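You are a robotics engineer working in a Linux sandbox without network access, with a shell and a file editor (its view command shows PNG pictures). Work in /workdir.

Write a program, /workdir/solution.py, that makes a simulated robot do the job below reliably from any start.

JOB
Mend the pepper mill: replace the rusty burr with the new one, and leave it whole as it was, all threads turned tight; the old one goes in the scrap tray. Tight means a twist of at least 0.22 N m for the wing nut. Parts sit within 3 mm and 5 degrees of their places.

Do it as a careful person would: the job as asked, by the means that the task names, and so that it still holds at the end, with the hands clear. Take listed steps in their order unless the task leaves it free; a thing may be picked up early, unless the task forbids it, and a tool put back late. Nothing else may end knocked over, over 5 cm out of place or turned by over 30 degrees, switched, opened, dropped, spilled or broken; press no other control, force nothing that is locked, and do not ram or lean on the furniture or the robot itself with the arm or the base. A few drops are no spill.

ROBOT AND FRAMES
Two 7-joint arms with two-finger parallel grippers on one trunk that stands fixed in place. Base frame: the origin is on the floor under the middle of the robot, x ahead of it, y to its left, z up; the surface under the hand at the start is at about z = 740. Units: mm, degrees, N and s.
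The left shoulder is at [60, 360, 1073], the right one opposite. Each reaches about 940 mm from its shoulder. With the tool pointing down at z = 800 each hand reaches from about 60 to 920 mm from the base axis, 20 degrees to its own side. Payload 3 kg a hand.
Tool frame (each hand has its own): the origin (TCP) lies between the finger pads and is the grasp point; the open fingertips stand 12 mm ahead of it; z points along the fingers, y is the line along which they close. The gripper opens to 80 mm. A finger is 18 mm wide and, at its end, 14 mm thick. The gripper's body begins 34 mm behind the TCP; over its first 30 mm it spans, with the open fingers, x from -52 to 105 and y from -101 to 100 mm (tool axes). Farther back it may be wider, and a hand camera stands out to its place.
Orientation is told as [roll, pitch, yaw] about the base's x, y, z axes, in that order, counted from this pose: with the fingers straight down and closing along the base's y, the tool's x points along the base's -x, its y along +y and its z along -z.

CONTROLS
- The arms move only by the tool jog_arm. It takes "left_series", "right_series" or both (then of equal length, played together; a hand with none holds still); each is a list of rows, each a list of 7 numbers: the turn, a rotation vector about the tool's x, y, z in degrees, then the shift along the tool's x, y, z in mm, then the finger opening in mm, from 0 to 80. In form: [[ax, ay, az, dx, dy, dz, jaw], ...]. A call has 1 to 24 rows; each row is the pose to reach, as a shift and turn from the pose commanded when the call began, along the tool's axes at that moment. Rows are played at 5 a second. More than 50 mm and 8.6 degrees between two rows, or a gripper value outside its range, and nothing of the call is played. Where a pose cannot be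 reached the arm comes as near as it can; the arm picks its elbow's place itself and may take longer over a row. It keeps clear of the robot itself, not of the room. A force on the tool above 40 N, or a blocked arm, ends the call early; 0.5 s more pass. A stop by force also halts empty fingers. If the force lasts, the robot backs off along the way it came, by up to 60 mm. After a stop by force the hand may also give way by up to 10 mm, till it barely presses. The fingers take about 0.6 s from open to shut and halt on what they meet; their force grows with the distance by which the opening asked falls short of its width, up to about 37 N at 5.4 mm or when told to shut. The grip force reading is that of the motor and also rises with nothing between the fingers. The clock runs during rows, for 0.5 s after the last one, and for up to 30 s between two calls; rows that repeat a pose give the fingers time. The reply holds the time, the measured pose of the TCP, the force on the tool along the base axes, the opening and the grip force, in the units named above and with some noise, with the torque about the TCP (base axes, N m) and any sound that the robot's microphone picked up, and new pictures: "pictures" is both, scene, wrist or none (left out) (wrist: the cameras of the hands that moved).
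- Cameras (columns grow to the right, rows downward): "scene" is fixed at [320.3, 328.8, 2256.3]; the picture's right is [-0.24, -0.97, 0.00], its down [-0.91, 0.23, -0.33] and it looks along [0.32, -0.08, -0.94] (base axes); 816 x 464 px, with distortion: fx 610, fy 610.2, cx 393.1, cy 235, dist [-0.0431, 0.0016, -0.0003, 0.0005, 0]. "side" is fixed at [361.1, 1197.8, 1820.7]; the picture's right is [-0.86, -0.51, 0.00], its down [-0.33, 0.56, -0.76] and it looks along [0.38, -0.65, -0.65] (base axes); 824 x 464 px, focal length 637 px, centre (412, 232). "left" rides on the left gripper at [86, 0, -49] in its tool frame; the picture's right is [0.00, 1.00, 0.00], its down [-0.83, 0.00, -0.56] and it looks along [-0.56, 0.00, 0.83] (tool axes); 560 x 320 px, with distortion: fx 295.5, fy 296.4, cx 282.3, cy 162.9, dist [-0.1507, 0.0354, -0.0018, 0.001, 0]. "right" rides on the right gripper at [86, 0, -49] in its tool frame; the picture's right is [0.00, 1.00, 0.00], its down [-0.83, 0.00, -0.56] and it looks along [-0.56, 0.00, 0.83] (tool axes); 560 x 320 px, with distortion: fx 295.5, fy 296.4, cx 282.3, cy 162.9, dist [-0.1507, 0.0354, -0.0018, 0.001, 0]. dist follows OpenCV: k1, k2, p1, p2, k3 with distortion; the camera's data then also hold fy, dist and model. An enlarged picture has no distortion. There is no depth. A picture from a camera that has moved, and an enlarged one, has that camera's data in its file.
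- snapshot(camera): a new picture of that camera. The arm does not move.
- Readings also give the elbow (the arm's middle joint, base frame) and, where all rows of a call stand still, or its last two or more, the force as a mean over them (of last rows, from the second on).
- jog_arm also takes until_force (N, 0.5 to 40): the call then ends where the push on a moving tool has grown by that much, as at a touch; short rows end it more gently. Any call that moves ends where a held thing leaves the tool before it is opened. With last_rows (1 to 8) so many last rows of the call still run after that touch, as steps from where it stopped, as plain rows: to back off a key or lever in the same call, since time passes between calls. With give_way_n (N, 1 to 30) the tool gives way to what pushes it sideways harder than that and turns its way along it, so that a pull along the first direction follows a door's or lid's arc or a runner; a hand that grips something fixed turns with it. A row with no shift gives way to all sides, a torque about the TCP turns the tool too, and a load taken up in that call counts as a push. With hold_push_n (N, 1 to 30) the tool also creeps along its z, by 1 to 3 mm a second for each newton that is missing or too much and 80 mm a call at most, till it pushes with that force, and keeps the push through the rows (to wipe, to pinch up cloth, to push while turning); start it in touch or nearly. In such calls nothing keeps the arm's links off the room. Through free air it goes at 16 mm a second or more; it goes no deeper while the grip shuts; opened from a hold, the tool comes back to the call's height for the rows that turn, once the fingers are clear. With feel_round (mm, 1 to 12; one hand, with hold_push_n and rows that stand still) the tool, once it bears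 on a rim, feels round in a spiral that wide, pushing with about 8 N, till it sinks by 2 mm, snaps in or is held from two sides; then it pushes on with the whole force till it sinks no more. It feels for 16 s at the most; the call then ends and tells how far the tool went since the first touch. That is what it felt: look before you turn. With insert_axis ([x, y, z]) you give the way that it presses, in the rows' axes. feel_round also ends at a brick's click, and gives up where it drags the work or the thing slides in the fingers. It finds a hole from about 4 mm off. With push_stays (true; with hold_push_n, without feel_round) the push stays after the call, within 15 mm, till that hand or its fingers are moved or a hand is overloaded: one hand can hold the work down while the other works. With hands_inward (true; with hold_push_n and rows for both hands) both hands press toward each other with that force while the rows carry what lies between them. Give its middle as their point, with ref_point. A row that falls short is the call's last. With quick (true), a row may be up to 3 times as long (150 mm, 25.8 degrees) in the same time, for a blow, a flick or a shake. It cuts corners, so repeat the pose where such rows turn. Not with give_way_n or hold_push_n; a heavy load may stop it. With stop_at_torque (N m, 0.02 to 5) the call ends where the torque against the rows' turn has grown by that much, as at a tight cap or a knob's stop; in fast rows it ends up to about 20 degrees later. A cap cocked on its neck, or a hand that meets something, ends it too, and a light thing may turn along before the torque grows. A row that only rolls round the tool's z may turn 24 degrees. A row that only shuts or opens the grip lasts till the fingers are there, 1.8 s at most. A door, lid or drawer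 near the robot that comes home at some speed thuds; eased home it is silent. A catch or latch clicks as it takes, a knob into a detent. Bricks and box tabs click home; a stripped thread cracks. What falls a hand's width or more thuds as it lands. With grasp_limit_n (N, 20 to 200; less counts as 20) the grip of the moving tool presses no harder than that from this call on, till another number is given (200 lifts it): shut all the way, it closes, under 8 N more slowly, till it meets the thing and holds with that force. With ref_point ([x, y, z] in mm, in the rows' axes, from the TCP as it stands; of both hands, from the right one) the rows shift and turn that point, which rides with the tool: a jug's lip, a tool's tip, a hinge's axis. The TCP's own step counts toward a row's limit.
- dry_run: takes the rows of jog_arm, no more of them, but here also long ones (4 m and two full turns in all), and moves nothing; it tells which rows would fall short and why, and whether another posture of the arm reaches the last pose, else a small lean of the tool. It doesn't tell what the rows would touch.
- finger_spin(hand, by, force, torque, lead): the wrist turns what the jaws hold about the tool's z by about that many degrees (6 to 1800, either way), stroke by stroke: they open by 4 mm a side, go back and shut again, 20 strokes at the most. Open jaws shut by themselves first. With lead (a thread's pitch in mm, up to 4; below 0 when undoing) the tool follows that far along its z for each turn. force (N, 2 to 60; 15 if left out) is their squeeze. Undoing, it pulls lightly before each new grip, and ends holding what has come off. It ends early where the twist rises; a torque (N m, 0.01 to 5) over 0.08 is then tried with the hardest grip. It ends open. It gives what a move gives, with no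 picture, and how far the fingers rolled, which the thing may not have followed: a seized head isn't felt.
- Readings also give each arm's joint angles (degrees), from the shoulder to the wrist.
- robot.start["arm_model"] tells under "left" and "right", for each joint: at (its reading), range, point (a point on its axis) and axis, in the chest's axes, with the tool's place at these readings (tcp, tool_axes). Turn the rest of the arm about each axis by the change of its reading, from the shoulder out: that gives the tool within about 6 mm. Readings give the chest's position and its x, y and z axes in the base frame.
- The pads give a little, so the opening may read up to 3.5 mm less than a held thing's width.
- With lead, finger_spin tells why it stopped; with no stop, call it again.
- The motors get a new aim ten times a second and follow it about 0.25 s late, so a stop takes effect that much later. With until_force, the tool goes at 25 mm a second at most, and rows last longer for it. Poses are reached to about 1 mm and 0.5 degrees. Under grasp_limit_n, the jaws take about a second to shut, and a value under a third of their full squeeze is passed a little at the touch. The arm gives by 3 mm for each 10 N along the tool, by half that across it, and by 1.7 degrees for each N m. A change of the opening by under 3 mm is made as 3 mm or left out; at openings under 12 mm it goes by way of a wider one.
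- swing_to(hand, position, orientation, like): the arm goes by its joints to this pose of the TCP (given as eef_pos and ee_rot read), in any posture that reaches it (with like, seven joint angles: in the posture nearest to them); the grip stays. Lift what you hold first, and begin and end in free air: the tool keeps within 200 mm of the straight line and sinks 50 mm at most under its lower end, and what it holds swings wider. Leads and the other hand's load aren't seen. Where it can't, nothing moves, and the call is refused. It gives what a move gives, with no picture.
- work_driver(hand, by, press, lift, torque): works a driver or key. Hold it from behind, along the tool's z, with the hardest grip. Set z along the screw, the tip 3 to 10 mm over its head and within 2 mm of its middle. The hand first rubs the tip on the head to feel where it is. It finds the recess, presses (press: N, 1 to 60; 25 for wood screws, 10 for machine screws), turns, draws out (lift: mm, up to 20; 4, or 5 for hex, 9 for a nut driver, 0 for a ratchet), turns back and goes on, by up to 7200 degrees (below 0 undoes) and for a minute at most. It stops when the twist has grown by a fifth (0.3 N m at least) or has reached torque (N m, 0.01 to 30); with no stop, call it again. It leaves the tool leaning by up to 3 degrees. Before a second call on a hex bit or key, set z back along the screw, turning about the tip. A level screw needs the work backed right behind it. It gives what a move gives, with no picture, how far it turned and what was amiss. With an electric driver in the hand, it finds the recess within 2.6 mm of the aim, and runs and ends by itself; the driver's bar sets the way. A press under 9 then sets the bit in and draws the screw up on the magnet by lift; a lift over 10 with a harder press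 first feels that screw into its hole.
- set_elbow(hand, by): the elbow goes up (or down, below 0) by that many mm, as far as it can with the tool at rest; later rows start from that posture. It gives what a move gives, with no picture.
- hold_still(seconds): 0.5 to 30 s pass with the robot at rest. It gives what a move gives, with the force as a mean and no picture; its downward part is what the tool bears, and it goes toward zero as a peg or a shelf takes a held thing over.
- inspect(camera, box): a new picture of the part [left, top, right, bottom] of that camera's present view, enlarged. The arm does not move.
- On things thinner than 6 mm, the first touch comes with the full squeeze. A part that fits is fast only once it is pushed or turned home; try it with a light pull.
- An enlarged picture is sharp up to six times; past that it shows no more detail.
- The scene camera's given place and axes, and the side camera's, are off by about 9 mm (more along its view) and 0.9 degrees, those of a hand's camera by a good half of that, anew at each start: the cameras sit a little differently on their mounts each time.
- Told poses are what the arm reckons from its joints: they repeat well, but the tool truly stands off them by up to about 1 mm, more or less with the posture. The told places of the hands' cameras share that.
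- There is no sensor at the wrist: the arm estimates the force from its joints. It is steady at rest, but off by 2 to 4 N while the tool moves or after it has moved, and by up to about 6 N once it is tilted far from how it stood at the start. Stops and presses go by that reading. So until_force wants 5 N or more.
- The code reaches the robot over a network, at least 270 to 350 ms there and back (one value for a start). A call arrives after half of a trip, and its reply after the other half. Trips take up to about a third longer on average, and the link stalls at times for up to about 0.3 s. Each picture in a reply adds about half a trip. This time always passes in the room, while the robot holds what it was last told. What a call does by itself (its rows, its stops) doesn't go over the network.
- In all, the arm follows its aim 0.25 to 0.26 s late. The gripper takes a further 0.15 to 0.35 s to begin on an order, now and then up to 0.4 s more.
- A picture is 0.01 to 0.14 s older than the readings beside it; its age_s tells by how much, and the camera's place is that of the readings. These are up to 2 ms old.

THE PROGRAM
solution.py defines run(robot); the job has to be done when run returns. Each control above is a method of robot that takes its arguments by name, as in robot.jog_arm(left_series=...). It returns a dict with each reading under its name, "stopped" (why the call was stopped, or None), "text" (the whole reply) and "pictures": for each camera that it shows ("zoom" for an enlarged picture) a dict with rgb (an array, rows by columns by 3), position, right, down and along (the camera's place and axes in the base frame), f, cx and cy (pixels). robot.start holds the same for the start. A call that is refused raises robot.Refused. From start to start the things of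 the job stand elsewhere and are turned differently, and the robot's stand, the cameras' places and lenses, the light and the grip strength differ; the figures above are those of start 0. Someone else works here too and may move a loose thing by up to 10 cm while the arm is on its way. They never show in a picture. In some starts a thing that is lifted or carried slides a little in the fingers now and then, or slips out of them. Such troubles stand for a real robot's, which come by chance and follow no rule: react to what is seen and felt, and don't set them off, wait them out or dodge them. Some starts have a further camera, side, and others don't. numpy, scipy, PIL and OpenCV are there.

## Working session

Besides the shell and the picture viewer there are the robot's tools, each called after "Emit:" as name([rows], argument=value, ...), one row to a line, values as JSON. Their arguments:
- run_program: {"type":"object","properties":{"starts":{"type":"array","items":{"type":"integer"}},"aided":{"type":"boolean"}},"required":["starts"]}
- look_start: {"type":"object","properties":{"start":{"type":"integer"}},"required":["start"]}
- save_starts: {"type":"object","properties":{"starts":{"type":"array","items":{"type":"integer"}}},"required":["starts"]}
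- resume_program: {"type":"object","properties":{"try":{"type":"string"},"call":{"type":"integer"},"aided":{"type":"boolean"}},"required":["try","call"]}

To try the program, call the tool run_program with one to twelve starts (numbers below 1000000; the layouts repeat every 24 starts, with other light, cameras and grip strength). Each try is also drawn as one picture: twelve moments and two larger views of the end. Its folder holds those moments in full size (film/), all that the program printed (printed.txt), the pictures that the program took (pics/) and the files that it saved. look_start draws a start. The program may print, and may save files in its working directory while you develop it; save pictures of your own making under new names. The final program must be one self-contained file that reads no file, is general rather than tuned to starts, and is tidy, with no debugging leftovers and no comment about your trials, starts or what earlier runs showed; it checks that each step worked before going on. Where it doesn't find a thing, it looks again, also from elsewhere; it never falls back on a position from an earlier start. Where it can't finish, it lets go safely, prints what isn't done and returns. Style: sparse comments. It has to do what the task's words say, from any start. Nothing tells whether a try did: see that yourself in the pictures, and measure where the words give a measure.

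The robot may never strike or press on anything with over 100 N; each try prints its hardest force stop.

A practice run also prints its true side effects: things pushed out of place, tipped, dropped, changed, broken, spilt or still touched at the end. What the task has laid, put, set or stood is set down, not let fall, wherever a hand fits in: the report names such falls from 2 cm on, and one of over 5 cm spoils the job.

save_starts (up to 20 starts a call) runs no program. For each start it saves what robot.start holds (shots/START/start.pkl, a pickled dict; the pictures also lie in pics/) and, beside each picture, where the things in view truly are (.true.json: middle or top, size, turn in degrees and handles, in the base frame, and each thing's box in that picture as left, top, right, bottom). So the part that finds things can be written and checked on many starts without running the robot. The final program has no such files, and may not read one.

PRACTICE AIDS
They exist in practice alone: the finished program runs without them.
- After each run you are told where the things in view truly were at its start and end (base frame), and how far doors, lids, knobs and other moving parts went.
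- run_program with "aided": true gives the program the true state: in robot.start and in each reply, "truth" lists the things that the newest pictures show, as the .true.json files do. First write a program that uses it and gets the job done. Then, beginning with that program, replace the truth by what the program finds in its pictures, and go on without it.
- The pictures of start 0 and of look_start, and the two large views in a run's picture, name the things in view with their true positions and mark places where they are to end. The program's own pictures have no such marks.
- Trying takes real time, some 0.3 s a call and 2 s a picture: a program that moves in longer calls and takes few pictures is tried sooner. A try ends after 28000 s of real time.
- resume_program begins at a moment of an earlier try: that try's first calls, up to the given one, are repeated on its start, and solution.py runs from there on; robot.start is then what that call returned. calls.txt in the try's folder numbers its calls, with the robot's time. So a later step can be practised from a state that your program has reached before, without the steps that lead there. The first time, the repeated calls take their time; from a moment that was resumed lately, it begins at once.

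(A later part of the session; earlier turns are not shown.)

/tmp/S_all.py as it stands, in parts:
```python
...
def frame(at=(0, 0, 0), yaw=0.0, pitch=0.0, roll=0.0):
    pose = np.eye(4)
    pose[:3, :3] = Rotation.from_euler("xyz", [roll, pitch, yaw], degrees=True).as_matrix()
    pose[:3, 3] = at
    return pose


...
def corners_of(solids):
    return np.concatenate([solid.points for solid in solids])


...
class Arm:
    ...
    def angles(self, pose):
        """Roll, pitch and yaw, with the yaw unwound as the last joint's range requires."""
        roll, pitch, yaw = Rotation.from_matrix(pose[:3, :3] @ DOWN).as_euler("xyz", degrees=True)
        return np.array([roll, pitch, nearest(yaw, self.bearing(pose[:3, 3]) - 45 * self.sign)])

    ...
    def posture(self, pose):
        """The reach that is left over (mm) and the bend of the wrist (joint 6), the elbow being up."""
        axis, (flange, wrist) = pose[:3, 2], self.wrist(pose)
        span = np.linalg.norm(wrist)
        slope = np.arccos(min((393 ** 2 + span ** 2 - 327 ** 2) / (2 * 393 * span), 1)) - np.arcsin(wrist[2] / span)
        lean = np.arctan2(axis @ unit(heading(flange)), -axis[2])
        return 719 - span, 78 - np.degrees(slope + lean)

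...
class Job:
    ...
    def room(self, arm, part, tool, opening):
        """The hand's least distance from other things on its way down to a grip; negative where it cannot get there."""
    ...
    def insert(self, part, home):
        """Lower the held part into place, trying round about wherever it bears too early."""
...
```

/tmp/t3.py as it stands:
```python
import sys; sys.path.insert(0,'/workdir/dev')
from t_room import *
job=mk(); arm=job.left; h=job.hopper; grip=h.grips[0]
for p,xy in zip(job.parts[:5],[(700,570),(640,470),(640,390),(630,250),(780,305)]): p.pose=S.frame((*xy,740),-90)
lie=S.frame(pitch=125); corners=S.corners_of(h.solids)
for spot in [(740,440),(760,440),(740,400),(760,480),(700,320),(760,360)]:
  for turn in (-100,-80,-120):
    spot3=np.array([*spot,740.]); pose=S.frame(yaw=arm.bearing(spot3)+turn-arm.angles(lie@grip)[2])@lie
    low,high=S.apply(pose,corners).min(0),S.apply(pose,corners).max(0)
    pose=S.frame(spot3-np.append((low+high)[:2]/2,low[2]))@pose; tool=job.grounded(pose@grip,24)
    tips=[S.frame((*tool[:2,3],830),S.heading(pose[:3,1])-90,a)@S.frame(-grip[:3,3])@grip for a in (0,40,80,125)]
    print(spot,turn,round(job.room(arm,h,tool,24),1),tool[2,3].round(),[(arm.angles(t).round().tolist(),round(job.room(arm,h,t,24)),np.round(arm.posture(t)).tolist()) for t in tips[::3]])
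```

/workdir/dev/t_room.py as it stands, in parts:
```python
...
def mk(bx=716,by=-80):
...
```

```bash
cd /workdir && cat dev/src/00_head.py dev/src/30_arm.py; cat dev/t_room.py dev/script.py
```

```text
"""Replace the rusty burr of a pepper mill with the new one and put the mill together again."""
from contextlib import suppress
from itertools import chain, cycle, product

import cv2
import numpy as np
from scipy.spatial import ConvexHull
from scipy.spatial.transform import Rotation
from scipy.special import expit

DOWN = np.diag([-1.0, 1.0, -1.0])
UP = np.array([0.0, 0.0, 1.0])
TABLE = 740.0
ALOFT = TABLE + 250


class Trouble(Exception):
    """A step did not work."""


# ---------------------------------------------------------------- frames

def frame(at=(0, 0, 0), yaw=0.0, pitch=0.0, roll=0.0):
    pose = np.eye(4)
    pose[:3, :3] = Rotation.from_euler("xyz", [roll, pitch, yaw], degrees=True).as_matrix()
    pose[:3, 3] = at
    return pose


def tool_at(at, yaw, pitch=0.0, roll=0.0):
    pose = frame(at, yaw, pitch, roll)
    pose[:3, :3] = pose[:3, :3] @ DOWN
    return pose


def nudge(step):
    """The pose of a shift (mm) and a rotation vector (degrees)."""
    pose = np.eye(4)
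    pose[:3, :3] = Rotation.from_rotvec(step[3:], degrees=True).as_matrix()
    pose[:3, 3] = step[:3]
    return pose


def inverse(pose):
    back = np.eye(4)
    back[:3, :3] = pose[:3, :3].T
    back[:3, 3] = -pose[:3, :3].T @ pose[:3, 3]
    return back


def apply(pose, points):
    return np.asarray(points, float) @ pose[:3, :3].T + pose[:3, 3]


def raised(pose, by):
    return frame((0, 0, by)) @ pose


def backed(tool, by=35.0):
    return tool @ frame(-by * UP)


def yaw_of(pose):
    return np.degrees(np.arctan2(pose[1, 0], pose[0, 0]))


def tilt_of(pose):
    return np.degrees(np.arccos(np.clip(pose[2, 2], -1, 1)))


def heading(vector):
    return np.degrees(np.arctan2(vector[1], vector[0]))


def unit(angle):
    return np.array([np.cos(np.radians(angle)), np.sin(np.radians(angle)), 0.0])


def nearest(angle, to, period=360.0):
    return to + (angle - to + period / 2) % period - period / 2


def apart(a, b):
    return float(np.hypot(a[0] - b[0], a[1] - b[1]))


# ---------------------------------------------------------------- arms

class Slipped(Trouble):
    """The held part is no longer in the fingers."""


class Blocked(Trouble):
    """The hand did not get to where it was sent."""


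class Arm:
    def __init__(self, robot, side):
        self.robot, self.side, self.reply = robot, side, robot.start
        self.sign = 1 if side == "left" else -1
        model = robot.start["arm_model"][side]
        self.shoulder = np.add(robot.start["chest position"], model["point"][0])
        self.easy_joints = [float(angle) for angle in model["at"]]
        self.jaw, self.holding = 80.0, False
        self.fix, self.tint = np.eye(4), None

    def read(self, name):
        return np.array(self.reply[f"{self.side}_{name}"], float)

    @property
    def pose(self):
        roll, pitch, yaw = self.read("ee_rot")
        return tool_at(self.read("eef_pos"), yaw, pitch, roll)

    @property
    def at(self):
        return self.read("eef_pos")

    @property
    def gap(self):
        return float(self.read("finger_gap"))

    def bearing(self, point):
        return heading(np.asarray(point)[:2] - self.shoulder[:2])

    def angles(self, pose):
        """Roll, pitch and yaw, with the yaw unwound as the last joint's range requires."""
        roll, pitch, yaw = Rotation.from_matrix(pose[:3, :3] @ DOWN).as_euler("xyz", degrees=True)
        return np.array([roll, pitch, nearest(yaw, self.bearing(pose[:3, 3]) - 45 * self.sign)])

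    def wrist(self, pose):
        """The flange and the middle of the wrist at a tool pose, counted from the shoulder."""
        axis = pose[:3, 2]
        flange = pose[:3, 3] - 207 * axis - self.shoulder
        across = flange - (flange @ axis) * axis
        return flange, flange - 88 * across / np.linalg.norm(across)

    def posture(self, pose):
        """The reach that is left over (mm) and the bend of the wrist (joint 6), the elbow being up."""
        axis, (flange, wrist) = pose[:3, 2], self.wrist(pose)
        span = np.linalg.norm(wrist)
        slope = np.arccos(min((393 ** 2 + span ** 2 - 327 ** 2) / (2 * 393 * span), 1)) - np.arcsin(wrist[2] / span)
        lean = np.arctan2(axis @ unit(heading(flange)), -axis[2])
        return 719 - span, 78 - np.degrees(slope + lean)

    def forearm_clearance(self, pose, obstacles):
        """The wrist and the forearm's side bar, taken as a row of balls, against the table and the obstacles' corners."""
        flange, wrist = self.wrist(pose)
        aside = self.sign * np.cross(pose[:3, 2], flange - wrist) / 88
        back = 0.3 * UP - wrist / np.linalg.norm(wrist)
        balls = self.shoulder + np.array([flange, wrist, wrist + 45 * aside, *[wrist + 85 * aside + k * back for k in (0, 50, 100)]])
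        corners = np.concatenate([apply(place, corners_of(solids)) for solids, place in obstacles])
        return min(np.linalg.norm(corners[:, None] - balls, axis=2).min(), balls[:, 2].min() - TABLE) - 55

    def reaches(self, pose):
        spare, bend = self.posture(pose)
        turn = self.sign * (self.angles(pose)[2] - self.bearing(pose[:3, 3]))
        return spare > 3 and bend > -30 and -197 < turn < 112 and apart(pose[:3, 3], self.shoulder) > 280

    def drawn_in(self, pose, spare=5.0):
        """The pose, drawn toward the shoulder as far as the arm's reach demands."""
        for _ in range(5):
            lack = min(spare - self.posture(pose)[0], apart(pose[:3, 3], self.shoulder) - 400)
            if lack > 0:
                pose = frame(-lack * unit(self.bearing(pose[:3, 3]))) @ pose
        return pose

    def play(self, rows, **options):
        rows = [[float(value) for value in row] for row in rows]
        self.reply = self.robot.jog_arm(**{f"{self.side}_series": rows}, **options)
        self.jaw = rows[-1][6]
        stopped = self.reply["stopped"]
        if self.holding and self.jaw == 0:
            if stopped and "left the tool" in stopped:
                self.reply = self.robot.hold_still(seconds=0.8)
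            if self.gap < 1.5:
                self.holding = False
                raise Slipped("a part slipped from the fingers")
        return stopped

    def shift(self, by, turn=0.0, pace=30.0, spin=8.0, rest=0, **options):
        """Go on from the commanded pose by a shift in base axes and a roll, counted as seen from above."""
        step = np.concatenate([-turn * UP, self.pose[:3, :3].T @ np.asarray(by, float)])
        count = int(np.ceil(max(np.linalg.norm(by) / pace, abs(turn) / spin, 1)))
        rows = [[*step * min(k + 1, count) / count, self.jaw] for k in range(min(count + rest, 24))]
        return self.play(rows, **options)

    def course(self, start, goal, pace):
        """The way between two poses, straight where the reach allows, in legs that ease in and out: a pose for each row."""
        def along(share):
            return self.drawn_in(tool_at(start[:3, 3] + share * way, *(first + share * turn)[::-1]), spare)

        first, way = self.angles(start), goal[:3, 3] - start[:3, 3]
        turn, spare = self.angles(goal) - first, min(5, self.posture(start)[0], self.posture(goal)[0])
        length = 20 * np.linalg.norm(np.diff([along(k / 20)[:3, 3] for k in range(21)], axis=0), axis=1).max()
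        span = max(length / pace, np.hypot(abs(turn[0]) + abs(turn[2]), turn[1]) / 7.8)
        legs = int(span // 20) + 1
        speeds = np.ones(max(int(np.ceil(span / legs + (span > 1))), 1))
        speeds[[0, -1]] = 0.5
        return [[along((leg + share) / legs) for share in np.cumsum(speeds) / speeds.sum()] for leg in range(legs)]

    def move(self, goal, jaw=None, pace=42.0, rest=0, via=(), **options):
        """Go to a pose by way of others. Returns why the move was stopped, if it was."""
        stops = [self.pose, *via, goal]
        legs = [leg for start, end in zip(stops, stops[1:]) for leg in self.course(start, end, pace)]
        stopped = None
        while legs and not stopped:
            poses = legs.pop(0)
            while legs and len(poses) + len(legs[0]) < 23:
                poses = poses + poses[-1:] + legs.pop(0)
            steps = inverse(self.pose) @ np.array(poses + poses[-1:] * rest)
            turns = Rotation.from_matrix(steps[:, :3, :3]).as_rotvec(degrees=True)
            rows = [[*turn, *step[:3, 3], self.jaw if jaw is None else jaw] for turn, step in zip(turns, steps)]
            stopped = self.play(rows, **options) or (None if self.near(poses[-1], 7, 3) else "the hand fell short")
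        return stopped

    def near(self, goal, distance, angle):
        error = inverse(goal) @ self.pose
        return np.linalg.norm(error[:3, 3]) < distance and Rotation.from_matrix(error[:3, :3]).magnitude() < np.radians(angle)

    def go(self, goal, jaw=None, height=0.0):
        """Move through free air, crossing over at a given height or higher, and make sure of arriving."""
        for attempt in range(4):
            if attempt == 2:
                self.unwind()
                height = max(height, ALOFT + 40)
            ends = () if self.near(raised(goal, self.at[2] - goal[2, 3]), 25, 20) else (self.pose, goal)
            via = [self.drawn_in(raised(end, height - end[2, 3])) for end in ends if end[2, 3] < height - 5]
            stopped = self.move(goal, jaw, via=via)
            if self.near(goal, 5, 3):
                return
            if stopped and "short" not in stopped:
                raise Blocked(f"the {self.side} hand was stopped on its way: {stopped}")
        raise Blocked(f"the {self.side} hand cannot get to {goal[:3, 3].round()}")

    def unwind(self):
        """Take up the easiest posture again, high over the table, when joints have run into their ends."""
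        aloft = tool_at(self.shoulder + (620, 0, 10), 0)
        self.move(self.drawn_in(raised(self.pose, aloft[2, 3] - self.at[2])))
        if self.at[2] > ALOFT - 10:
            self.move(aloft)
        note("UNWIND", self.pose, self.read("joint angles"))  #DEV
        if self.at[2] > aloft[2, 3] - 30:
            with suppress(self.robot.Refused):
                self.reply = self.robot.swing_to(hand=self.side, position=aloft[:3, 3].tolist(), orientation=[0.0, 0.0, 0.0],
                                                 like=self.easy_joints)

    def settle(self, goal):
        for _ in range(3):
            if not self.near(goal, 0.45, 0.25):
                self.move(goal, rest=1)

    def lower(self, goal, force=6.0):
        """Go down toward a pose till something is felt. Returns the height left."""
        for _ in range(6):
            level = self.at[2]
            stopped = self.move(goal, pace=2.5 if level - goal[2, 3] < 45 else 4.5, until_force=force)
            if not stopped or level - self.at[2] < 1.5:
                break
        return self.at[2] - goal[2, 3]

    def back_off(self):
        self.shift(-35 * self.pose[:3, 2], pace=8)
        self.shift(25 * UP)

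    def set_jaw(self, opening):
        self.holding = False
        self.play([[0, 0, 0, 0, 0, 0, opening]] * 2)

    def clasp(self, low, high):
        """Shut the fingers and tell whether they hold something of the expected width."""
        self.set_jaw(0.0)
        self.holding = low < self.gap < high
        return self.holding

    def look(self):
        self.play([[0, 0, 0, 0, 0, 0, self.jaw]], pictures="wrist")
        view = View(self.reply["pictures"][self.side], self.fix, self.tint)
        view.fingers = [(fingers(self.gap), self.pose)]
        return view

    def aimed_at(self, point, yaw, pitch, distance):
        """The tool pose from which the hand's camera has a point in the middle of its picture."""
        sight = np.array([86.0, 0.0, -49.0]) + distance * np.array([-0.56, 0.0, 0.83])
        return self.drawn_in(tool_at(point - tool_at((0, 0, 0), yaw, pitch)[:3, :3] @ sight, yaw, pitch))

import sys,pickle,time; sys.path.insert(0,'/workdir/dev')
from viz import *; S=lib()
import numpy as np
S.note=lambda *a:None
class R:
    start=pickle.load(open('/workdir/shots/0/start.pkl','rb'))
    class Refused(Exception): pass
def mk(bx=716,by=-80):
    job=S.Job(R())
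    job.mill=S.frame((800,120,740),-90); job.tray=S.frame((820,-195,740),0); job.block=S.frame((bx,by,740),10)
    places = ((0, 171), (-60, 142), (60, 142), (0, 132), (0, 68), (0, 53), (0, 53))
    for part,(x,z) in zip(job.parts,places):
        part.home=job.mill@S.frame((x,0,z)); part.pose=part.home
    job.crank.home=job.crank.pose=S.frame(job.crank.home[:3,3],-30)
    job.burr.pose=S.raised(job.block,5)
    return job
def show(job,part,pose=None,grips=None):
    arm=job.owner(part); t=time.time()
    p,g,room=job.best_grip(arm,part,part.pose if pose is None else pose,grips or part.grips)
    tool=p@g
    print('%-11s room %6.1f tool'%(part.name,room),tool[:3,3].round(1),arm.angles(tool).round(0),np.round(arm.posture(tool)),'%.2fs'%(time.time()-t))
    return p,g
if __name__=='__main__':
    job=mk()
    park={0:(700,570),1:(640,470),2:(640,390),3:(630,250),4:(780,340)}
    for i,part in enumerate(job.parts[:5]):
        if part in job.nuts:
            for yaw in range(0,180,30):
                part.pose=S.frame(part.home[:3,3],yaw); show(job,part,grips=[S.raised(part.grips[0],2.7)]); show(job,part)
        p,g=show(job,part)
        arm=job.left
        spot=np.array([*park[i],740.])
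        pose=S.tool_at((0,0,0),arm.bearing(spot)+part.turn,arm.angles(g)[1])@S.inverse(g)
        pose=S.frame(spot-pose[:3,3])@pose; part.pose=pose
        print('  parked',S.tilt_of(pose)); show(job,part)
    show(job,job.rusty); job.rusty.pose=S.frame((890,-195,757),0,-97)
    for bx,by in ((716,-80),(636,64),(788,-80),(636,-80),(660,20),(700,-30),(650,64)):
        job.block=S.frame((bx,by,740),10); job.burr.pose=S.raised(job.block,5)
        p,g=show(job,job.burr)
        print('   at mill:',end=' '); show(job,job.burr,job.burr.home,[g])
    for g in job.burr.grips: show(job,job.burr,job.burr.home,[g])
    job.burr.pose=job.burr.home
    for part in (job.hopper,job.bridge,job.crank):
        show(job,part,part.home); part.pose=part.home
    job=mk(); 
    for p,xy in zip(job.parts[:5],park.values()): p.pose=S.frame((*xy,740),-90)
    for bx,by in ((716,-80),(636,64),(788,-80),(636,-80),(660,20),(700,-30),(650,64),(637,-27),(680,64),(640,30)):
        job.block=S.frame((bx,by,740),10); job.burr.pose=S.raised(job.block,5); print(bx,by,end=' ');show(job,job.rusty)
# DEV: scripted drops, keyed by the new burr's x: (part index, carry number, x, y, z of the part's origin)
SCRIPT = eval(open("/workdir/dev/script.txt").read())
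_carry = Job.carry


def carry(self, part, pose, above):
    if not hasattr(self, "plan"):
        self.plan, self.counts = list(SCRIPT[min(SCRIPT, key=lambda k: apart(k, self.block[:3, 3]))]), {}
    index = self.parts.index(part)
    self.counts[index] = self.counts.get(index, 0) + 1
    for entry in self.plan:
        if entry[:2] == (index, self.counts[index]):
            target = part.now.copy()
            target[:3, 3] = entry[2:5]
            if len(entry) > 5:
                target = frame(entry[2:5], yaw_of(part.arm.pose), entry[5]) @ inverse(frame(part.now[:3, 3], yaw_of(part.arm.pose))) @ part.now
            _carry(self, part, target, 0)
            note("INJECT " + part.name, part.now)
            side = part.arm.side + "_series"
            jaw = float(part.arm.gap + (14 if len(entry) < 6 else 40))
            self.robot.jog_arm(**{side: [[0, 0, 0, 0, 0, 0, jaw]] * 3 + [[0, 0, 0, 0, 0, -40 * (len(entry) > 5), jaw]] * 3})
            part.arm.play([[0, 0, 0, 0, 0, 0, 0]] * 4)
    _carry(self, part, pose, above)


Job.carry = carry
```

```bash
cd /workdir && sed -i 's/round(job.room(arm,h,t,24))/np.round(job.room(arm,h,t,24))/' /tmp/t3.py && python /tmp/t3.py; cat dev/src/10_shapes.py
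```

```text
(740, 440) -100 -inf 789.0 [([27.0, -42.0, -52.0], np.float64(29.0), [233.0, -29.0]), ([-45.0, 74.0, -93.0], np.float64(-inf), [-55.0, 142.0])]
(740, 440) -80 -inf 789.0 [([27.0, -42.0, -32.0], np.float64(-inf), [216.0, -31.0]), ([-45.0, 74.0, -73.0], np.float64(-inf), [-125.0, 146.0])]
(740, 440) -120 -15.8 789.0 [([27.0, -42.0, -72.0], np.float64(29.0), [238.0, -17.0]), ([-45.0, 74.0, -113.0], np.float64(-23.0), [27.0, 120.0])]
(760, 440) -100 -inf 789.0 [([27.0, -42.0, -52.0], np.float64(29.0), [214.0, -26.0]), ([-45.0, 74.0, -93.0], np.float64(-inf), [-74.0, 142.0])]
(760, 440) -80 -inf 789.0 [([27.0, -42.0, -32.0], np.float64(29.0), [198.0, -28.0]), ([-45.0, 74.0, -73.0], np.float64(-inf), [-144.0, 146.0])]
(760, 440) -120 -inf 789.0 [([27.0, -42.0, -72.0], np.float64(26.0), [218.0, -15.0]), ([-45.0, 74.0, -113.0], np.float64(-24.0), [9.0, 125.0])]
(740, 400) -100 -inf 789.0 [([27.0, -42.0, -55.0], np.float64(29.0), [237.0, -29.0]), ([-45.0, 74.0, -97.0], np.float64(-inf), [-52.0, 142.0])]
(740, 400) -80 -inf 789.0 [([27.0, -42.0, -35.0], np.float64(-inf), [220.0, -31.0]), ([-45.0, 74.0, -77.0], np.float64(-inf), [-121.0, 146.0])]
(740, 400) -120 -24.7 789.0 [([27.0, -42.0, -75.0], np.float64(29.0), [242.0, -17.0]), ([-45.0, 74.0, -117.0], np.float64(-34.0), [31.0, 119.0])]
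(760, 480) -100 -inf 789.0 [([27.0, -42.0, -49.0], np.float64(29.0), [208.0, -26.0]), ([-45.0, 74.0, -90.0], np.float64(-inf), [-80.0, 142.0])]
(760, 480) -80 -inf 789.0 [([27.0, -42.0, -29.0], np.float64(29.0), [192.0, -27.0]), ([-45.0, 74.0, -70.0], np.float64(-inf), [-150.0, 146.0])]
(760, 480) -120 -inf 789.0 [([27.0, -42.0, -69.0], np.float64(30.0), [212.0, -14.0]), ([-45.0, 74.0, -110.0], np.float64(-25.0), [3.0, 128.0])]
(700, 320) -100 -inf 789.0 [([27.0, -42.0, -62.0], np.float64(-inf), [276.0, -34.0]), ([-45.0, 74.0, -104.0], np.float64(-inf), [-14.0, 141.0])]
(700, 320) -80 -inf 789.0 [([27.0, -42.0, -42.0], np.float64(-inf), [259.0, -36.0]), ([-45.0, 74.0, -84.0], np.float64(-inf), [-81.0, 146.0])]
(700, 320) -120 -17.0 789.0 [([27.0, -42.0, -82.0], np.float64(30.0), [281.0, -22.0]), ([-45.0, 74.0, -124.0], np.float64(3.0), [67.0, 111.0])]
(760, 360) -100 -inf 789.0 [([27.0, -42.0, -59.0], np.float64(29.0), [220.0, -27.0]), ([-45.0, 74.0, -100.0], np.float64(-inf), [-69.0, 142.0])]
(760, 360) -80 -inf 789.0 [([27.0, -42.0, -39.0], np.float64(27.0), [203.0, -29.0]), ([-45.0, 74.0, -80.0], np.float64(-inf), [-138.0, 146.0])]
(760, 360) -120 -40.9 789.0 [([27.0, -42.0, -79.0], np.float64(29.0), [224.0, -15.0]), ([-45.0, 74.0, -120.0], np.float64(-16.0), [14.0, 124.0])]

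# ---------------------------------------------------------------- shapes

class Solid:
    """A convex piece of a part, in the part's frame."""

    def __init__(self, colour, points):
        hull = ConvexHull(points)
        self.colour, self.volume = colour, hull.volume
        self.points = hull.points[hull.vertices]
        self.planes = np.unique(hull.equations.round(5), axis=0)

    def met_at(self, eye, ends):
        """Where the rays from the eye enter the solid (1 at their ends), or infinity."""
        rate = (ends - eye) @ self.planes[:, :3].T
        with np.errstate(divide="ignore", invalid="ignore"):
            t = -(self.planes[:, :3] @ eye + self.planes[:, 3]) / rate
        enter = np.where(rate < 0, t, -np.inf).max(axis=1)
        leave = np.where(rate >= 0, t, np.inf).min(axis=1)
        return np.where((enter < leave) & (leave > 0), enter, np.inf)


def turned(colour, profile, x=0.0, sides=36):
    a = (np.arange(sides) + 0.5) * 2 * np.pi / sides
    return Solid(colour, [(x + r * c, r * s, z) for z, r in profile for c, s in zip(np.cos(a), np.sin(a))])


def slab(colour, xs, ys, zs):
    return Solid(colour, [(x, y, z) for x in xs for y in ys for z in zs])


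def plate(colour, outline, half):
    return Solid(colour, [(x, y, z) for x, z in outline for y in (-half, half)])


def burr_solids(colour):
    return [turned(colour, [(0, 2), (2.7, 4), (15, 4)]), turned(colour, [(15, 19), (17, 19), (41, 9.8)]),
            turned(colour, [(40, 6), (118, 6)]), turned(colour, [(118, 5.4), (136, 5.4)], sides=12)]


def fingers(gap):
    return [Solid(None, [(x, side * (gap / 2 + y), z) for z, half, back in ((12, 8, 14), (5, 9.5, 16), (-34, 10, 28))
                         for x in (-half, half) for y in (0.3, back)]) for side in (-1, 1)]


WING = [(6, 1), (15.8, 7.2), (18.4, 17.2), (16.2, 20.6), (11.1, 20.6), (7.1, 12)]
NUT = [turned("brass", [(0, 9), (11.1, 7.8)]), plate("brass", WING, 1.7), plate("brass", [(-x, z) for x, z in WING], 1.7)]
CRANK = [turned("black", [(0, 11.5), (13.8, 11.5)]), slab("black", (0, 81.5), (-6.8, 6.8), (0, 5)),
         turned("rust", [(10, 8), (15.6, 12.5), (29.6, 12.5), (32.6, 10.7)], x=74),
         turned("black", [(5, 6.5), (10, 6.5)], x=74, sides=12)]
BRIDGE = [slab("red", (-74, 74), (-11.8, 11.8), (0, 9.9)), turned("red", [(9.9, 11.9), (22, 11.9)])]
HOPPER = [turned("green", [(0, 28), (30.3, 28)]), turned("green", [(30.3, 28), (50.2, 46), (63.8, 46)], sides=48)]
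BLOCK = [slab("wood", (-32, 32), (-32, 32), (0, 20))]
TRAY = [Solid("grey", [(sx * (77 + r * np.cos(a)), sy * (47.5 + r * np.sin(a)), z) for z, r in ((0, 11), (27.6, 12.5))
                       for sx in (-1, 1) for sy in (-1, 1) for a in np.linspace(0, np.pi / 2, 5)])]
TRAY_WALLS = [slab("grey", (-88, 88), (-58, 58), (0, 4)),
              *[slab("grey", (side * 86, side * 90), (-60, 60), (0, 28)) for side in (-1, 1)],
              *[slab("grey", (-90, 90), (side * 56, side * 60), (0, 28)) for side in (-1, 1)]]
BASE = [slab("rust", (-98, 98), (-70, 70), (0, 11)), slab("labelled", (-80, 80), (-58, 58), (11, 52)),
        slab("black", (-80, 80), (-60, 60), (52, 68)), turned("black", [(68, 33.8), (74, 33.8)]),
        *[turned(colour, profile, x=x, sides=12) for x in (-60, 60)
          for colour, profile in (("black", [(68, 6), (132, 6)]), ("steel", [(132, 4), (156, 4)]))]]


def moved(solids, pose):
    return [Solid(solid.colour, apply(pose, solid.points)) for solid in solids]


def corners_of(solids):
    return np.concatenate([solid.points for solid in solids])


def middle_of(solids):
    return (corners_of(solids).min(axis=0) + corners_of(solids).max(axis=0)) / 2


def lowest(solids, pose):
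    return apply(pose, corners_of(solids))[:, 2].min()


def length_of(solids):
    return np.ptp(corners_of(solids), axis=0).max()


TOP = moved(BRIDGE, frame(132 * UP)) + moved(HOPPER, frame(68 * UP))
STOCK = BLOCK + moved(burr_solids(None), frame(5 * UP))


def lattice(xs, ys, zs, step=9.0):
    axes = [np.linspace(a, b, int(np.ceil((b - a) / step)) + 1) for a, b in (xs, ys, zs)]
    return np.stack(np.meshgrid(*axes), axis=-1).reshape(-1, 3)


def filling(solids):
    corners = corners_of(solids)
    points = lattice(*zip(corners.min(axis=0), corners.max(axis=0)), 2.0)
    return points[np.any([(points @ solid.planes[:, :3].T + solid.planes[:, 3]).max(axis=1) < 0.5 for solid in solids], axis=0)]


HAND = np.concatenate([lattice((-20, 20), (-101, 101), (-100, -34)), lattice((-52, -20), (-25, 25), (-100, -45)),
                       lattice((20, 70), (-10, 10), (-90, -60)), lattice((68, 103), (-22, 22), (-90, -53)),
                       lattice((-45, 45), (-45, 45), (-210, -100), 12.0)])


def finger_points(gap):
    finger = np.concatenate([lattice((-9, 9), (0, 14), (0, 12), 5.0), lattice((-9, 9), (0, 22), (-34, 0), 7.0)])
    finger = finger + (0, gap / 2, 0)
    return np.concatenate([finger, finger * (1, -1, 1)])


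def hand_points(gap):
    return np.concatenate([finger_points(gap), HAND])


def sag(tool, gap):
    """The height over the table that the tool's origin needs at its attitude."""
    return max(-(finger_points(gap) @ tool[2, :3]).min(), 3 - (HAND @ tool[2, :3]).min())


def clearance(points, obstacles):
    """The least distance from the points to the obstacles, counted up to 30 mm."""
    least = 30.0
    for solids, pose in obstacles:
        local = apply(inverse(pose), points)
        for solid in solids:
            near = local[np.all((local > solid.points.min(axis=0) - 30) & (local < solid.points.max(axis=0) + 30), axis=1)]
            if len(near):
                least = min(least, (near @ solid.planes[:, :3].T + solid.planes[:, 3]).max(axis=1).min())
    return least
```

```bash
cd /workdir && cat dev/src/20_vision.py; cat dev/build.py
```

```text
# ---------------------------------------------------------------- pictures

CONTRASTS = {"brass": ("black", "red", "green", "grey", "rust", "steel"), "red": ("black", "green", "grey", "wood", "steel"),
             "green": ("black", "red", "grey", "wood", "rust", "steel", "labelled"), "rust": ("black", "green", "grey"),
             "black": ("red", "wood"), "steel": ("black", "wood")}


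def likeness(rgb, table, loose=False):
    """How much the pixels look like each colour (0 to 1), judged against the table's colour."""
    tone = np.log((rgb * (table.mean() / table) + 12) / (table.mean() + 12))
    warm, yellow, light = tone[..., 0] - tone[..., 1], tone[..., 1] - tone[..., 2], tone.max(axis=-1)
    return {
        "red": expit((warm - yellow - (0.12 if loose else 0.55)) / 0.06) * expit((warm - (0.2 if loose else 0.35)) / 0.05),
        "green": expit((-warm - 0.17) / 0.04) * expit((yellow + 0.08) / 0.05),
        "brass": expit((yellow - 0.3) / 0.06) * expit((yellow - np.minimum(warm + 0.1, 0.5)) / 0.05) * expit(warm / 0.03),
        "wood": expit((yellow - 0.17) / 0.04) * expit((0.33 - warm) / 0.04) * expit((warm - 0.05) / 0.03),
        "rust": expit((warm - 0.3) / 0.05) * expit((yellow - 0.05) / 0.06) * expit((warm - yellow + 0.1) / 0.06),
        "black": expit((-light - 0.85) / 0.12) * expit((0.25 - np.abs(warm)) / 0.06),
        "grey": np.maximum(expit((-yellow - 0.09) / 0.025), expit((-light - 0.55) / 0.08)) * expit((0.12 - np.abs(warm)) / 0.04),
        "steel": np.maximum(expit((-yellow - 0.08) / 0.02), expit((-light - 0.24) / 0.04) * expit((0.08 - yellow) / 0.03))
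                 * expit((0.12 - np.abs(warm)) / 0.04) * expit((light + 0.8) / 0.06),
        "table": expit((0.13 - np.hypot(warm, yellow)) / 0.02) * expit((light + 0.6) / 0.08),
    }


class View:
    """A picture with its camera; `fix` is the camera's pose relative to the told one."""

    def __init__(self, picture, fix, tint=None):
        self.rgb = np.asarray(picture["rgb"], np.float32)
        self.told = np.eye(4)
        axes = np.array([picture["right"], picture["down"], picture["along"]], float).T
        self.told[:3, :3] = Rotation.from_matrix(axes).as_matrix()
        self.told[:3, 3] = picture["position"]
        self.pose = self.told @ fix
        self.focal = np.array([picture["f"], picture.get("fy", picture["f"])], float)
        self.centre = np.array([picture["cx"], picture["cy"]], float)
        self.dist = np.array(picture.get("dist", np.zeros(5)), float)
        self.size = np.array(self.rgb.shape[1::-1])
        self.fingers = []
        pixels = self.rgb[::4, ::4].reshape(-1, 3)
        pale = pixels[pixels.min(axis=1) > max(0.68 * pixels.max(axis=1).mean(), 40)]
        level = np.median(pale if len(pale) > 200 else pixels, axis=0) + 1
        self.table = (level if tint is None else tint * level.mean()).astype(np.float32)
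        self.tint = self.table / self.table.mean()

    def distort(self, flat):
        k1, k2, p1, p2, k3 = self.dist
        x, y = flat[..., 0], flat[..., 1]
        r2 = x * x + y * y
        gain = 1 + r2 * (k1 + r2 * (k2 + r2 * k3))
        bent = np.stack([x * gain + 2 * p1 * x * y + p2 * (r2 + 2 * x * x),
                         y * gain + 2 * p2 * x * y + p1 * (r2 + 2 * y * y)], axis=-1)
        return bent * self.focal + self.centre

    def project(self, points, pose=None):
        local = apply(inverse(self.pose if pose is None else pose), points)
        return self.distort(local[..., :2] / np.maximum(local[..., 2:], 1.0))

    def shows(self, pixels, margin=0):
        return np.all((pixels >= margin) & (pixels <= self.size - 1 - margin), axis=-1)

    def rays(self, pixels):
        """The lines of sight of pixels, in the base frame, one unit deep."""
        flat = (np.asarray(pixels, float) - self.centre) / self.focal
        for _ in range(6):
            flat = flat + (pixels - self.distort(flat)) / self.focal
        return flat @ self.pose[:3, :2].T + self.pose[:3, 2]

    def point(self, pixel, z):
        """The point at height z that a pixel shows."""
        ray = self.rays(pixel)
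        return self.pose[:3, 3] + ray * (z - self.pose[2, 3]) / min(ray[2], -1e-3)

    def depth(self, point):
        return max((point - self.pose[:3, 3]) @ self.pose[:3, 2], 1.0)

    def scale(self, point):
        """Pixels per millimetre at a point."""
        return self.focal[0] / self.depth(point)

    def sample(self, pixels):
        pixels = np.ascontiguousarray(pixels, np.float32)
        return cv2.remap(self.rgb, pixels[..., 0], pixels[..., 1], cv2.INTER_LINEAR, borderMode=cv2.BORDER_REPLICATE)


def outline(view, solids, pose, others=(), spacing=3.0):
    """Points on the visible outline of each colour: in the part's frame, with picture normals."""
    to_camera = inverse(view.pose) @ pose
    points, normals, owners = [], [], []
    for index, solid in enumerate(solids):
        local = apply(to_camera, solid.points)
        ahead = local[:, 2] > 5
        if solid.colour is None or ahead.sum() < 3:
            continue
        flat = local[ahead, :2] / local[ahead, 2:]
        ring = cv2.convexHull((flat * view.focal).astype(np.float32), returnPoints=False).ravel()
        ring = np.append(ring, ring[0])
        sides = np.diff(flat[ring], axis=0)
        run = np.append(0, np.cumsum(np.linalg.norm(sides, axis=1))) * view.focal[0]
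        at = np.arange(spacing / 2, run[-1], max(spacing, run[-1] / 400))
        side = np.searchsorted(run, at) - 1
        share = ((at - run[side]) / np.diff(run)[side])[:, None]
        corners, depth = solid.points[ahead][ring], local[ahead, 2:][ring]
        near, far = (1 - share) / depth[side], share / depth[side + 1]
        points.append((corners[side] * near + corners[side + 1] * far) / (near + far))
        normals.append(np.stack([sides[side, 1], -sides[side, 0]], axis=1))
        owners.append(np.full(len(at), index))
    if not points:
        return np.zeros((0, 3)), np.zeros((0, 2)), np.zeros(0, object)
    points, normals, owners = np.concatenate(points), np.concatenate(normals), np.concatenate(owners)
    normals /= np.linalg.norm(normals, axis=1, keepdims=True)
    colours = np.array([solid.colour for solid in solids], object)[owners]

    local = apply(to_camera, points)
    flat = local[:, :2] / local[:, 2:]
    pixels = view.distort(flat)
    along = view.distort(flat + 1e-3 * np.stack([-normals[:, 1], normals[:, 0]], axis=1)) - pixels
    keep = view.shows(pixels, 4) & (np.abs(flat).max(axis=1) < 1.5)
    beside = local + np.pad(normals, ((0, 0), (0, 1))) * local[:, 2:] * 2.0 / view.focal[0]
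    for group, place in [(solids, pose), *others, *view.fingers]:
        back = inverse(place) @ view.pose
        for index, solid in enumerate(group):
            test = keep & (owners != index) if group is solids and place is pose else keep.copy()
            met = solid.met_at(back[:3, 3], apply(back, beside[test]))
            blends = (colours[test] == solid.colour) | (solid.colour is None)
            keep[test] = met >= np.where(blends, np.inf, 0.995)
    normals = np.stack([along[:, 1], -along[:, 0]], axis=1) / np.linalg.norm(along, axis=1, keepdims=True)
    return points[keep], normals[keep], colours[keep]


def edges(view, pixels, normals, colours, reach):
    """Along each normal, the offset (pixels) at which the colour ends, and whether it does."""
    steps = np.arange(-np.ceil(reach) - 3.5, np.ceil(reach) + 3.6, 0.5)
    line = pixels[:, None] + normals[:, None] * steps[None, :, None]
    across = np.stack([-normals[:, 1], normals[:, 0]], axis=1)[:, None]
    strip = sum(view.sample(line + k * across) for k in (-0.8, 0, 0.8)) / 3
    like = likeness(strip, view.table, loose=True)
    # Steel mirrors its surroundings, so only its contrast with the background tells where it ends.
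    contrast = np.log((strip + 20) / (strip[:, -4:].mean(axis=1, keepdims=True) + 20))
    like["steel"] = expit((np.linalg.norm(contrast, axis=2) + 2 * np.ptp(contrast, axis=2) - 0.3) / 0.07)
    member = np.zeros(strip.shape[:2], np.float32)
    for colour in set(colours):
        member[colours == colour] = like[colour][colours == colour]
    smooth = cv2.GaussianBlur(128 * (strip / 128) ** 2, (7, 1), 1.3)
    slope = np.linalg.norm(np.gradient(smooth, axis=1), axis=2)
    mean = cv2.blur(member, (5, 1))
    fall = np.clip(np.roll(mean, 4, axis=1) - np.roll(mean, -4, axis=1), 0, 1)
    peak = (slope >= np.roll(slope, 1, axis=1)) & (slope >= np.roll(slope, -1, axis=1))
    worth = peak * fall * np.sqrt(slope) * (np.abs(steps) <= reach) * np.exp(-0.5 * (steps / reach) ** 2)
    best, row = np.clip(worth.argmax(axis=1), 1, len(steps) - 2), np.arange(len(pixels))
    a, b, c = (slope[row, best + k] for k in (-1, 0, 1))
    offset = steps[best] + 0.25 * (a - c) / np.minimum(a - 2 * b + c, -1e-6)
    found = (worth[row, best] > 0) & (fall[row, best] > 0.3) & (b > 0.4)
    return np.where(found, offset, 0.0), found


def fit(solids, pose, views, slack, reach=6.0, pivot=None, others=(), camera_slack=(0,) * 6):
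    """Fit a part's outline to the views. `slack` is the doubt in its pose (mm, degrees) in the
    pivot's frame, `reach` how far (mm) to search. Returns the pose and the share of the outline found."""
    pivot = pose if pivot is None else pivot
    doubt = np.array([*slack, *camera_slack], float)
    free = np.flatnonzero(doubt)
    cameras, within = [view.pose for view in views], inverse(pivot) @ pose
    state, share = np.zeros(12), 0.0

    def placed(x):
        return pivot @ nudge(x[:6]) @ within

    def offsets(x, marks):
        part, fix = placed(x), nudge(x[6:])
        return np.concatenate([((view.project(apply(part, points), camera @ fix) - goals) * normals).sum(axis=1)
                               for view, camera, points, normals, goals in marks])

    for narrow in (1.0, 0.7, 0.4, 0.2, 0.1, 0.0):
        part, marks, total, widths = placed(state), [], 0, []
        for view, camera in zip(views, cameras):
            points, normals, colours = outline(view, solids, part, others)
            if len(points):
                pixels = view.project(apply(part, points))
                width = float(np.clip(narrow * reach * view.scale(apply(part, points.mean(axis=0))), 3.0, 60.0))
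                offset, found = edges(view, pixels, normals, colours, width)
                goals = pixels + normals * offset[:, None]
                marks.append((view, camera, points[found], normals[found], goals[found]))
                widths.append(np.full(found.sum(), width))
                total += len(points)
        if sum(map(len, widths)) < 12:
            return pose, 0.0
        tolerance = 0.25 * np.concatenate(widths)
        for _ in range(3):
            miss = offsets(state, marks)
            weight = 0.25 / (1 + (miss / tolerance) ** 2) / np.maximum(tolerance / 3, 1) ** 2
            rates = np.stack([(offsets(state + 0.01 * np.eye(12)[k], marks) - miss) / 0.01 for k in free], axis=1)
            stiffness = rates.T @ (rates * weight[:, None]) + np.diag(doubt[free] ** -2.0)
            state[free] -= np.linalg.solve(stiffness, rates.T @ (weight * miss) + state[free] / doubt[free] ** 2)
        for view, camera in zip(views, cameras):
            view.pose = camera @ nudge(state[6:])
        share = np.sum(np.abs(offsets(state, marks)) < 1.5) / total
    return placed(state), share


def silhouette(view, solids, pose, corner, shape):
    mask = np.zeros(shape, np.uint8)
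    for solid in solids:
        if apply(inverse(view.pose) @ pose, solid.points)[:, 2].min() > 5:
            pixels = np.clip(view.project(apply(pose, solid.points)) - corner, -2000, 2000)
            cv2.fillConvexPoly(mask, cv2.convexHull(np.round(pixels * 16).astype(np.int32)), 1, cv2.LINE_8, 4)
    return mask


def backdrop(view, known):
    """For each pixel, the depth and the colour of the nearest known thing."""
    depth, colours = np.full(view.rgb.shape[:2], np.inf), np.full(view.rgb.shape[:2], "table", object)
    for solids, pose in [*known, *view.fingers]:
        back, eye = inverse(pose), view.pose[:3, 3]
        for solid in solids:
            rows, columns = np.nonzero(silhouette(view, [solid], pose, (0, 0), depth.shape))
            met = solid.met_at(apply(back, eye), apply(back, eye + view.rays(np.stack([columns, rows], axis=1))))
            nearer = met < depth[rows, columns]
            depth[rows[nearer], columns[nearer]], colours[rows[nearer], columns[nearer]] = met[nearer], solid.colour
    return depth, colours


def colour_mask(view, solids, known=(), clear_from=np.inf):
    """Where the picture has a part's colours, and where it could show them. Known things hide the part,
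    unless they lie beyond the depth `clear_from` and its colour stands out against theirs."""
    rgb = cv2.GaussianBlur(view.rgb, (0, 0), 0.7)
    bare = likeness(rgb, view.table)["table"].astype(np.float32)
    shade = (cv2.blur(bare * rgb.mean(axis=2) / view.table.mean(), (81, 81)) + 0.02) / (cv2.blur(bare, (81, 81)) + 0.02)
    like = likeness(rgb / shade[..., None], view.table)
    depth, behind = backdrop(view, known)
    mask, visible = np.zeros(depth.shape, bool), np.ones(depth.shape, bool)
    for colour in {solid.colour for solid in solids}:
        stands_out = np.any([behind == other for other in ("table", *CONTRASTS.get(colour, ()))], axis=0)
        shown = cv2.erode((stands_out & (depth >= clear_from)).astype(np.uint8), np.ones((5, 5), np.uint8)) > 0
        mask |= shown & (like[colour] > 0.5)
        visible &= shown
    return mask, visible | mask


def overlap(view, solids, pose, mask, visible):
    """How well a part's silhouette covers the mask about it (0 to 1)."""
    pixels = view.project(apply(pose, corners_of(solids)))
    pad = 4 + 0.15 * np.ptp(pixels, axis=0).max()
    low = np.clip(pixels.min(axis=0) - pad, 0, view.size).astype(int)
    high = np.clip(pixels.max(axis=0) + pad, 0, view.size).astype(int)
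    if np.any(high <= low):
        return 0.0
    window = np.s_[low[1]:high[1], low[0]:high[0]]
    drawn = (silhouette(view, solids, pose, low, mask[window].shape) > 0) & visible[window]
    return (drawn & mask[window]).sum() / max((drawn | mask[window]).sum(), 1)


def blobs(mask):
    """The pixels (column, row) of each patch of a mask."""
    joined = cv2.morphologyEx(mask.astype(np.uint8), cv2.MORPH_CLOSE, np.ones((5, 5), np.uint8))
    count, labels, stats, _ = cv2.connectedComponentsWithStats(joined)
    return [np.argwhere(labels == k)[:, ::-1] for k in range(1, count) if stats[k, 4] >= 12]


def in_front(spot):
    return 420 < spot[0] < 1050 and abs(spot[1]) < 740


def sightings(view, solids, known=()):
    """Poses upright on the table that explain the patches of a thing's colours, as (overlap, pose), the best first."""
    mask, visible = colour_mask(view, solids, known)
    corners = corners_of(solids)
    middle, length = middle_of(solids), length_of(solids)
    found = []
    for pixels in blobs(mask):
        aim = view.point((pixels.min(axis=0) + pixels.max(axis=0)) / 2, TABLE + middle[2])
        if in_front(aim) and 0.25 < np.ptp(pixels, axis=0).max() / view.scale(aim) / length < 2.2:
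            poses = []
            for yaw in range(0, 180, 15):
                pose = frame(aim, yaw) @ frame(-middle)
                drawn = view.project(apply(pose, corners))
                pose[:3, 3] += aim - view.point((drawn.min(axis=0) + drawn.max(axis=0)) / 2, aim[2])
                poses.append((overlap(view, solids, pose, mask, visible), pose))
            found.append(max(poses, key=lambda entry: entry[0]))
    return sorted(found, key=lambda entry: -entry[0])


def patches(view, solids, known):
    """Spots at which the picture may show a part, however it lies, as (promise, spot)."""
    depth, found, length = backdrop(view, known)[0], [], length_of(solids)
    for pixels in blobs(colour_mask(view, solids, known, 0)[0]):
        centre = pixels.mean(axis=0)
        ground = min(view.depth(view.point(centre, TABLE)), np.median(depth[pixels[:, 1], pixels[:, 0]]))
        spot = view.pose[:3, 3] + view.rays(centre) * (ground - 0.15 * length)
        pose = frame(spot, heading(view.pose[:3, 0]), roll=60) @ frame(-middle_of(solids))
        area = len(pixels) / max(silhouette(view, solids, pose, (0, 0), depth.shape).sum(), 1)
        if in_front(spot) and 0.15 < area < 3 and np.ptp(pixels, axis=0).max() < 2 * length * view.scale(spot):
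            found.append((min(area, 1 / area), spot))
    return found


def locate(solids, views, known, spot, hints=()):
    """The pose of any attitude near a spot that best explains the views, with its overlap and its share of outline."""
    middle, length = middle_of(solids), length_of(solids)
    windows, square, target = [], 0.02 * np.eye(3), 0.02 * spot
    for view in views:
        mask, visible = colour_mask(view, solids, known, view.depth(spot) - 0.4 * length)
        centre, radius = view.project(spot), (0.7 * length + 25) * view.scale(spot)
        near = [pixels for pixels in blobs(mask) if np.linalg.norm(pixels.mean(axis=0) - centre) < radius]
        if near:
            pixels = np.concatenate([blob for blob in near if len(blob) > 0.15 * max(map(len, near))])
            ray = view.rays((pixels.min(axis=0) + pixels.max(axis=0)) / 2)
            across = np.eye(3) - np.outer(ray, ray) / (ray @ ray)
            square, target = square + across, target + across @ view.pose[:3, 3]
        low, high = (np.clip(centre + side * 1.3 * radius, 0, view.size).astype(int) for side in (-1, 1))
        window = np.s_[low[1]:high[1], low[0]:high[0]]
        if mask[window].size:
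            windows.append((view, low, mask[window], visible[window]))

    def rated(pose):
        pose = raised(pose, max(TABLE - lowest(solids, pose), 0))
        shared, covered = 0, 1
        for view, low, mask, visible in windows:
            drawn = (silhouette(view, solids, pose, low, mask.shape) > 0) & visible
            shared, covered = shared + np.count_nonzero(drawn & mask), covered + np.count_nonzero(drawn | mask)
        return shared / covered, pose

    def stirred(entry, by):
        pivot = frame(apply(entry[1], middle))
        step = nudge(by * chance.normal(size=6) * np.repeat([0.07 * length, 12], 3))
        return max(entry, rated(pivot @ step @ inverse(pivot) @ entry[1]), key=lambda trial: trial[0])

    chance, centre = np.random.default_rng(0), np.linalg.solve(square, target)
    guesses = [rated(frame(centre, yaw, pitch, roll) @ frame(-middle))
               for yaw in range(0, 360, 20) for pitch in (-60, -30, 0, 30, 60) for roll in range(0, 360, 45)]
    for keep, by in ((40, 1.0), (14, 0.5), (5, 0.25)):
        guesses = sorted(guesses, key=lambda entry: -entry[0])[:keep]
        for _ in range(500 // keep):
            guesses = [stirred(entry, by * chance.random()) for entry in guesses]
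    results = []
    for _, pose in guesses + sorted(map(rated, hints), key=lambda entry: -entry[0])[:3]:
        for reach in (6, 3):
            pose, share = fit(solids, pose, views, (4, 4, 4, 10, 10, 10), reach, frame(apply(pose, middle)), known)
        results.append((pose, rated(pose)[0], share))
    return max(results, key=lambda result: result[1] + 0.5 * result[2])
"""build.py [final | RUN STEP] [+file.py ...]  (+file: appended dev code)"""
import sys,glob,pickle,re
extra=[a[1:] for a in sys.argv[1:] if a[0]=='+']; args=[a for a in sys.argv[1:] if a[0]!='+']
src=''.join(open(f).read() for f in sorted(glob.glob('/workdir/dev/src/*.py')))
if args==['final']:
    src=''.join(l for l in src.splitlines(True) if '#DEV' not in l)
else:
    state=None
    if len(args)==2:
        raw=open(glob.glob('/workdir/runs/%s*/state%02d.pkl'%(args[0],int(args[1])))[0],'rb').read()
        print('resume at call',pickle.loads(raw)[1]); state=raw.hex()
    src+=open('/workdir/dev/devlog.py').read()+'\nRESUME=%r\n'%state
    for f in extra: src+='\n'+open('/workdir/dev/'+f).read()
compile(src,'solution.py','exec')
open('/workdir/solution.py','w').write(src); print(len(src.splitlines()),'lines')
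```

```bash
cd /workdir && cat > /tmp/t3.py <<'E'
import sys; sys.path.insert(0,'/workdir/dev')
from t_room import *
job=mk(); arm=job.left; h=job.hopper; grip=h.grips[0]
for p,xy in zip(job.parts[:5],[(700,570),(640,470),(640,390),(630,250),(780,305)]): p.pose=S.frame((*xy,740),-90)
corners=S.corners_of(h.solids)
for spot in [(740,440),(760,360),(720,320),(760,500)]:
  for yaw in range(-180,180,20):
    tips=[S.frame((*spot,830),yaw,a)@S.frame(-grip[:3,3])@grip for a in (0,40,80,120)]
    rooms=[job.room(arm,h,t,24) for t in tips]
    if min(rooms)>-100: print(spot,yaw,np.round(rooms),[(arm.angles(t).round().tolist(),np.round(arm.posture(t)).tolist()) for t in tips[::3]])
E
python /tmp/t3.py
```

```text
(740, 440) -100 [30. 30. 30. 30.] [([27.0, -42.0, -119.0], [103.0, 53.0]), ([-31.0, 71.0, -147.0], [168.0, -17.0])]
(740, 440) -80 [30. 30. 30. 17.] [([27.0, -42.0, -99.0], [153.0, 23.0]), ([-31.0, 71.0, -127.0], [108.0, 52.0])]
(740, 440) -60 [30. 30. 30.  8.] [([27.0, -42.0, -79.0], [192.0, -4.0]), ([-31.0, 71.0, -107.0], [38.0, 102.0])]
(740, 440) 100 [30. 30. 30. 25.] [([27.0, -42.0, 81.0], [38.0, 86.0]), ([-31.0, 71.0, 53.0], [29.0, 107.0])]
(760, 360) -100 [30. 30. 30. 11.] [([27.0, -42.0, -119.0], [106.0, 45.0]), ([-31.0, 71.0, -147.0], [136.0, 3.0])]
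(760, 360) -80 [30. 30. 30.  0.] [([27.0, -42.0, -99.0], [153.0, 15.0]), ([-31.0, 71.0, -127.0], [71.0, 75.0])]
(760, 360) 100 [15. 30. 30. 30.] [([27.0, -42.0, 81.0], [6.0, 100.0]), ([-31.0, 71.0, 53.0], [38.0, 97.0])]
(720, 320) -100 [30. 30. 30.  7.] [([27.0, -42.0, -119.0], [152.0, 35.0]), ([-31.0, 71.0, -147.0], [161.0, 14.0])]
(720, 320) -80 [30. 30. 30. -5.] [([27.0, -42.0, -99.0], [198.0, 6.0]), ([-31.0, 71.0, -127.0], [94.0, 79.0])]
(720, 320) -60 [ 29.  30.  30. -23.] [([27.0, -42.0, -79.0], [228.0, -16.0]), ([-31.0, 71.0, -107.0], [25.0, 114.0])]
(720, 320) 80 [ 9. 30. 30. 30.] [([27.0, -42.0, 61.0], [86.0, 70.0]), ([-31.0, 71.0, 33.0], [17.0, 117.0])]
(720, 320) 100 [-2. 30. 30. 30.] [([27.0, -42.0, 81.0], [36.0, 93.0]), ([-31.0, 71.0, 53.0], [87.0, 84.0])]
(760, 500) -100 [30. 30. 30. 30.] [([27.0, -42.0, -119.0], [62.0, 64.0]), ([-31.0, 71.0, -147.0], [153.0, -24.0])]
(760, 500) -80 [30. 30. 30. 21.] [([27.0, -42.0, -99.0], [114.0, 33.0]), ([-31.0, 71.0, -127.0], [96.0, 37.0])]
(760, 500) -60 [30. 30. 30. 23.] [([27.0, -42.0, -79.0], [157.0, 5.0]), ([-31.0, 71.0, -107.0], [27.0, 99.0])]
```

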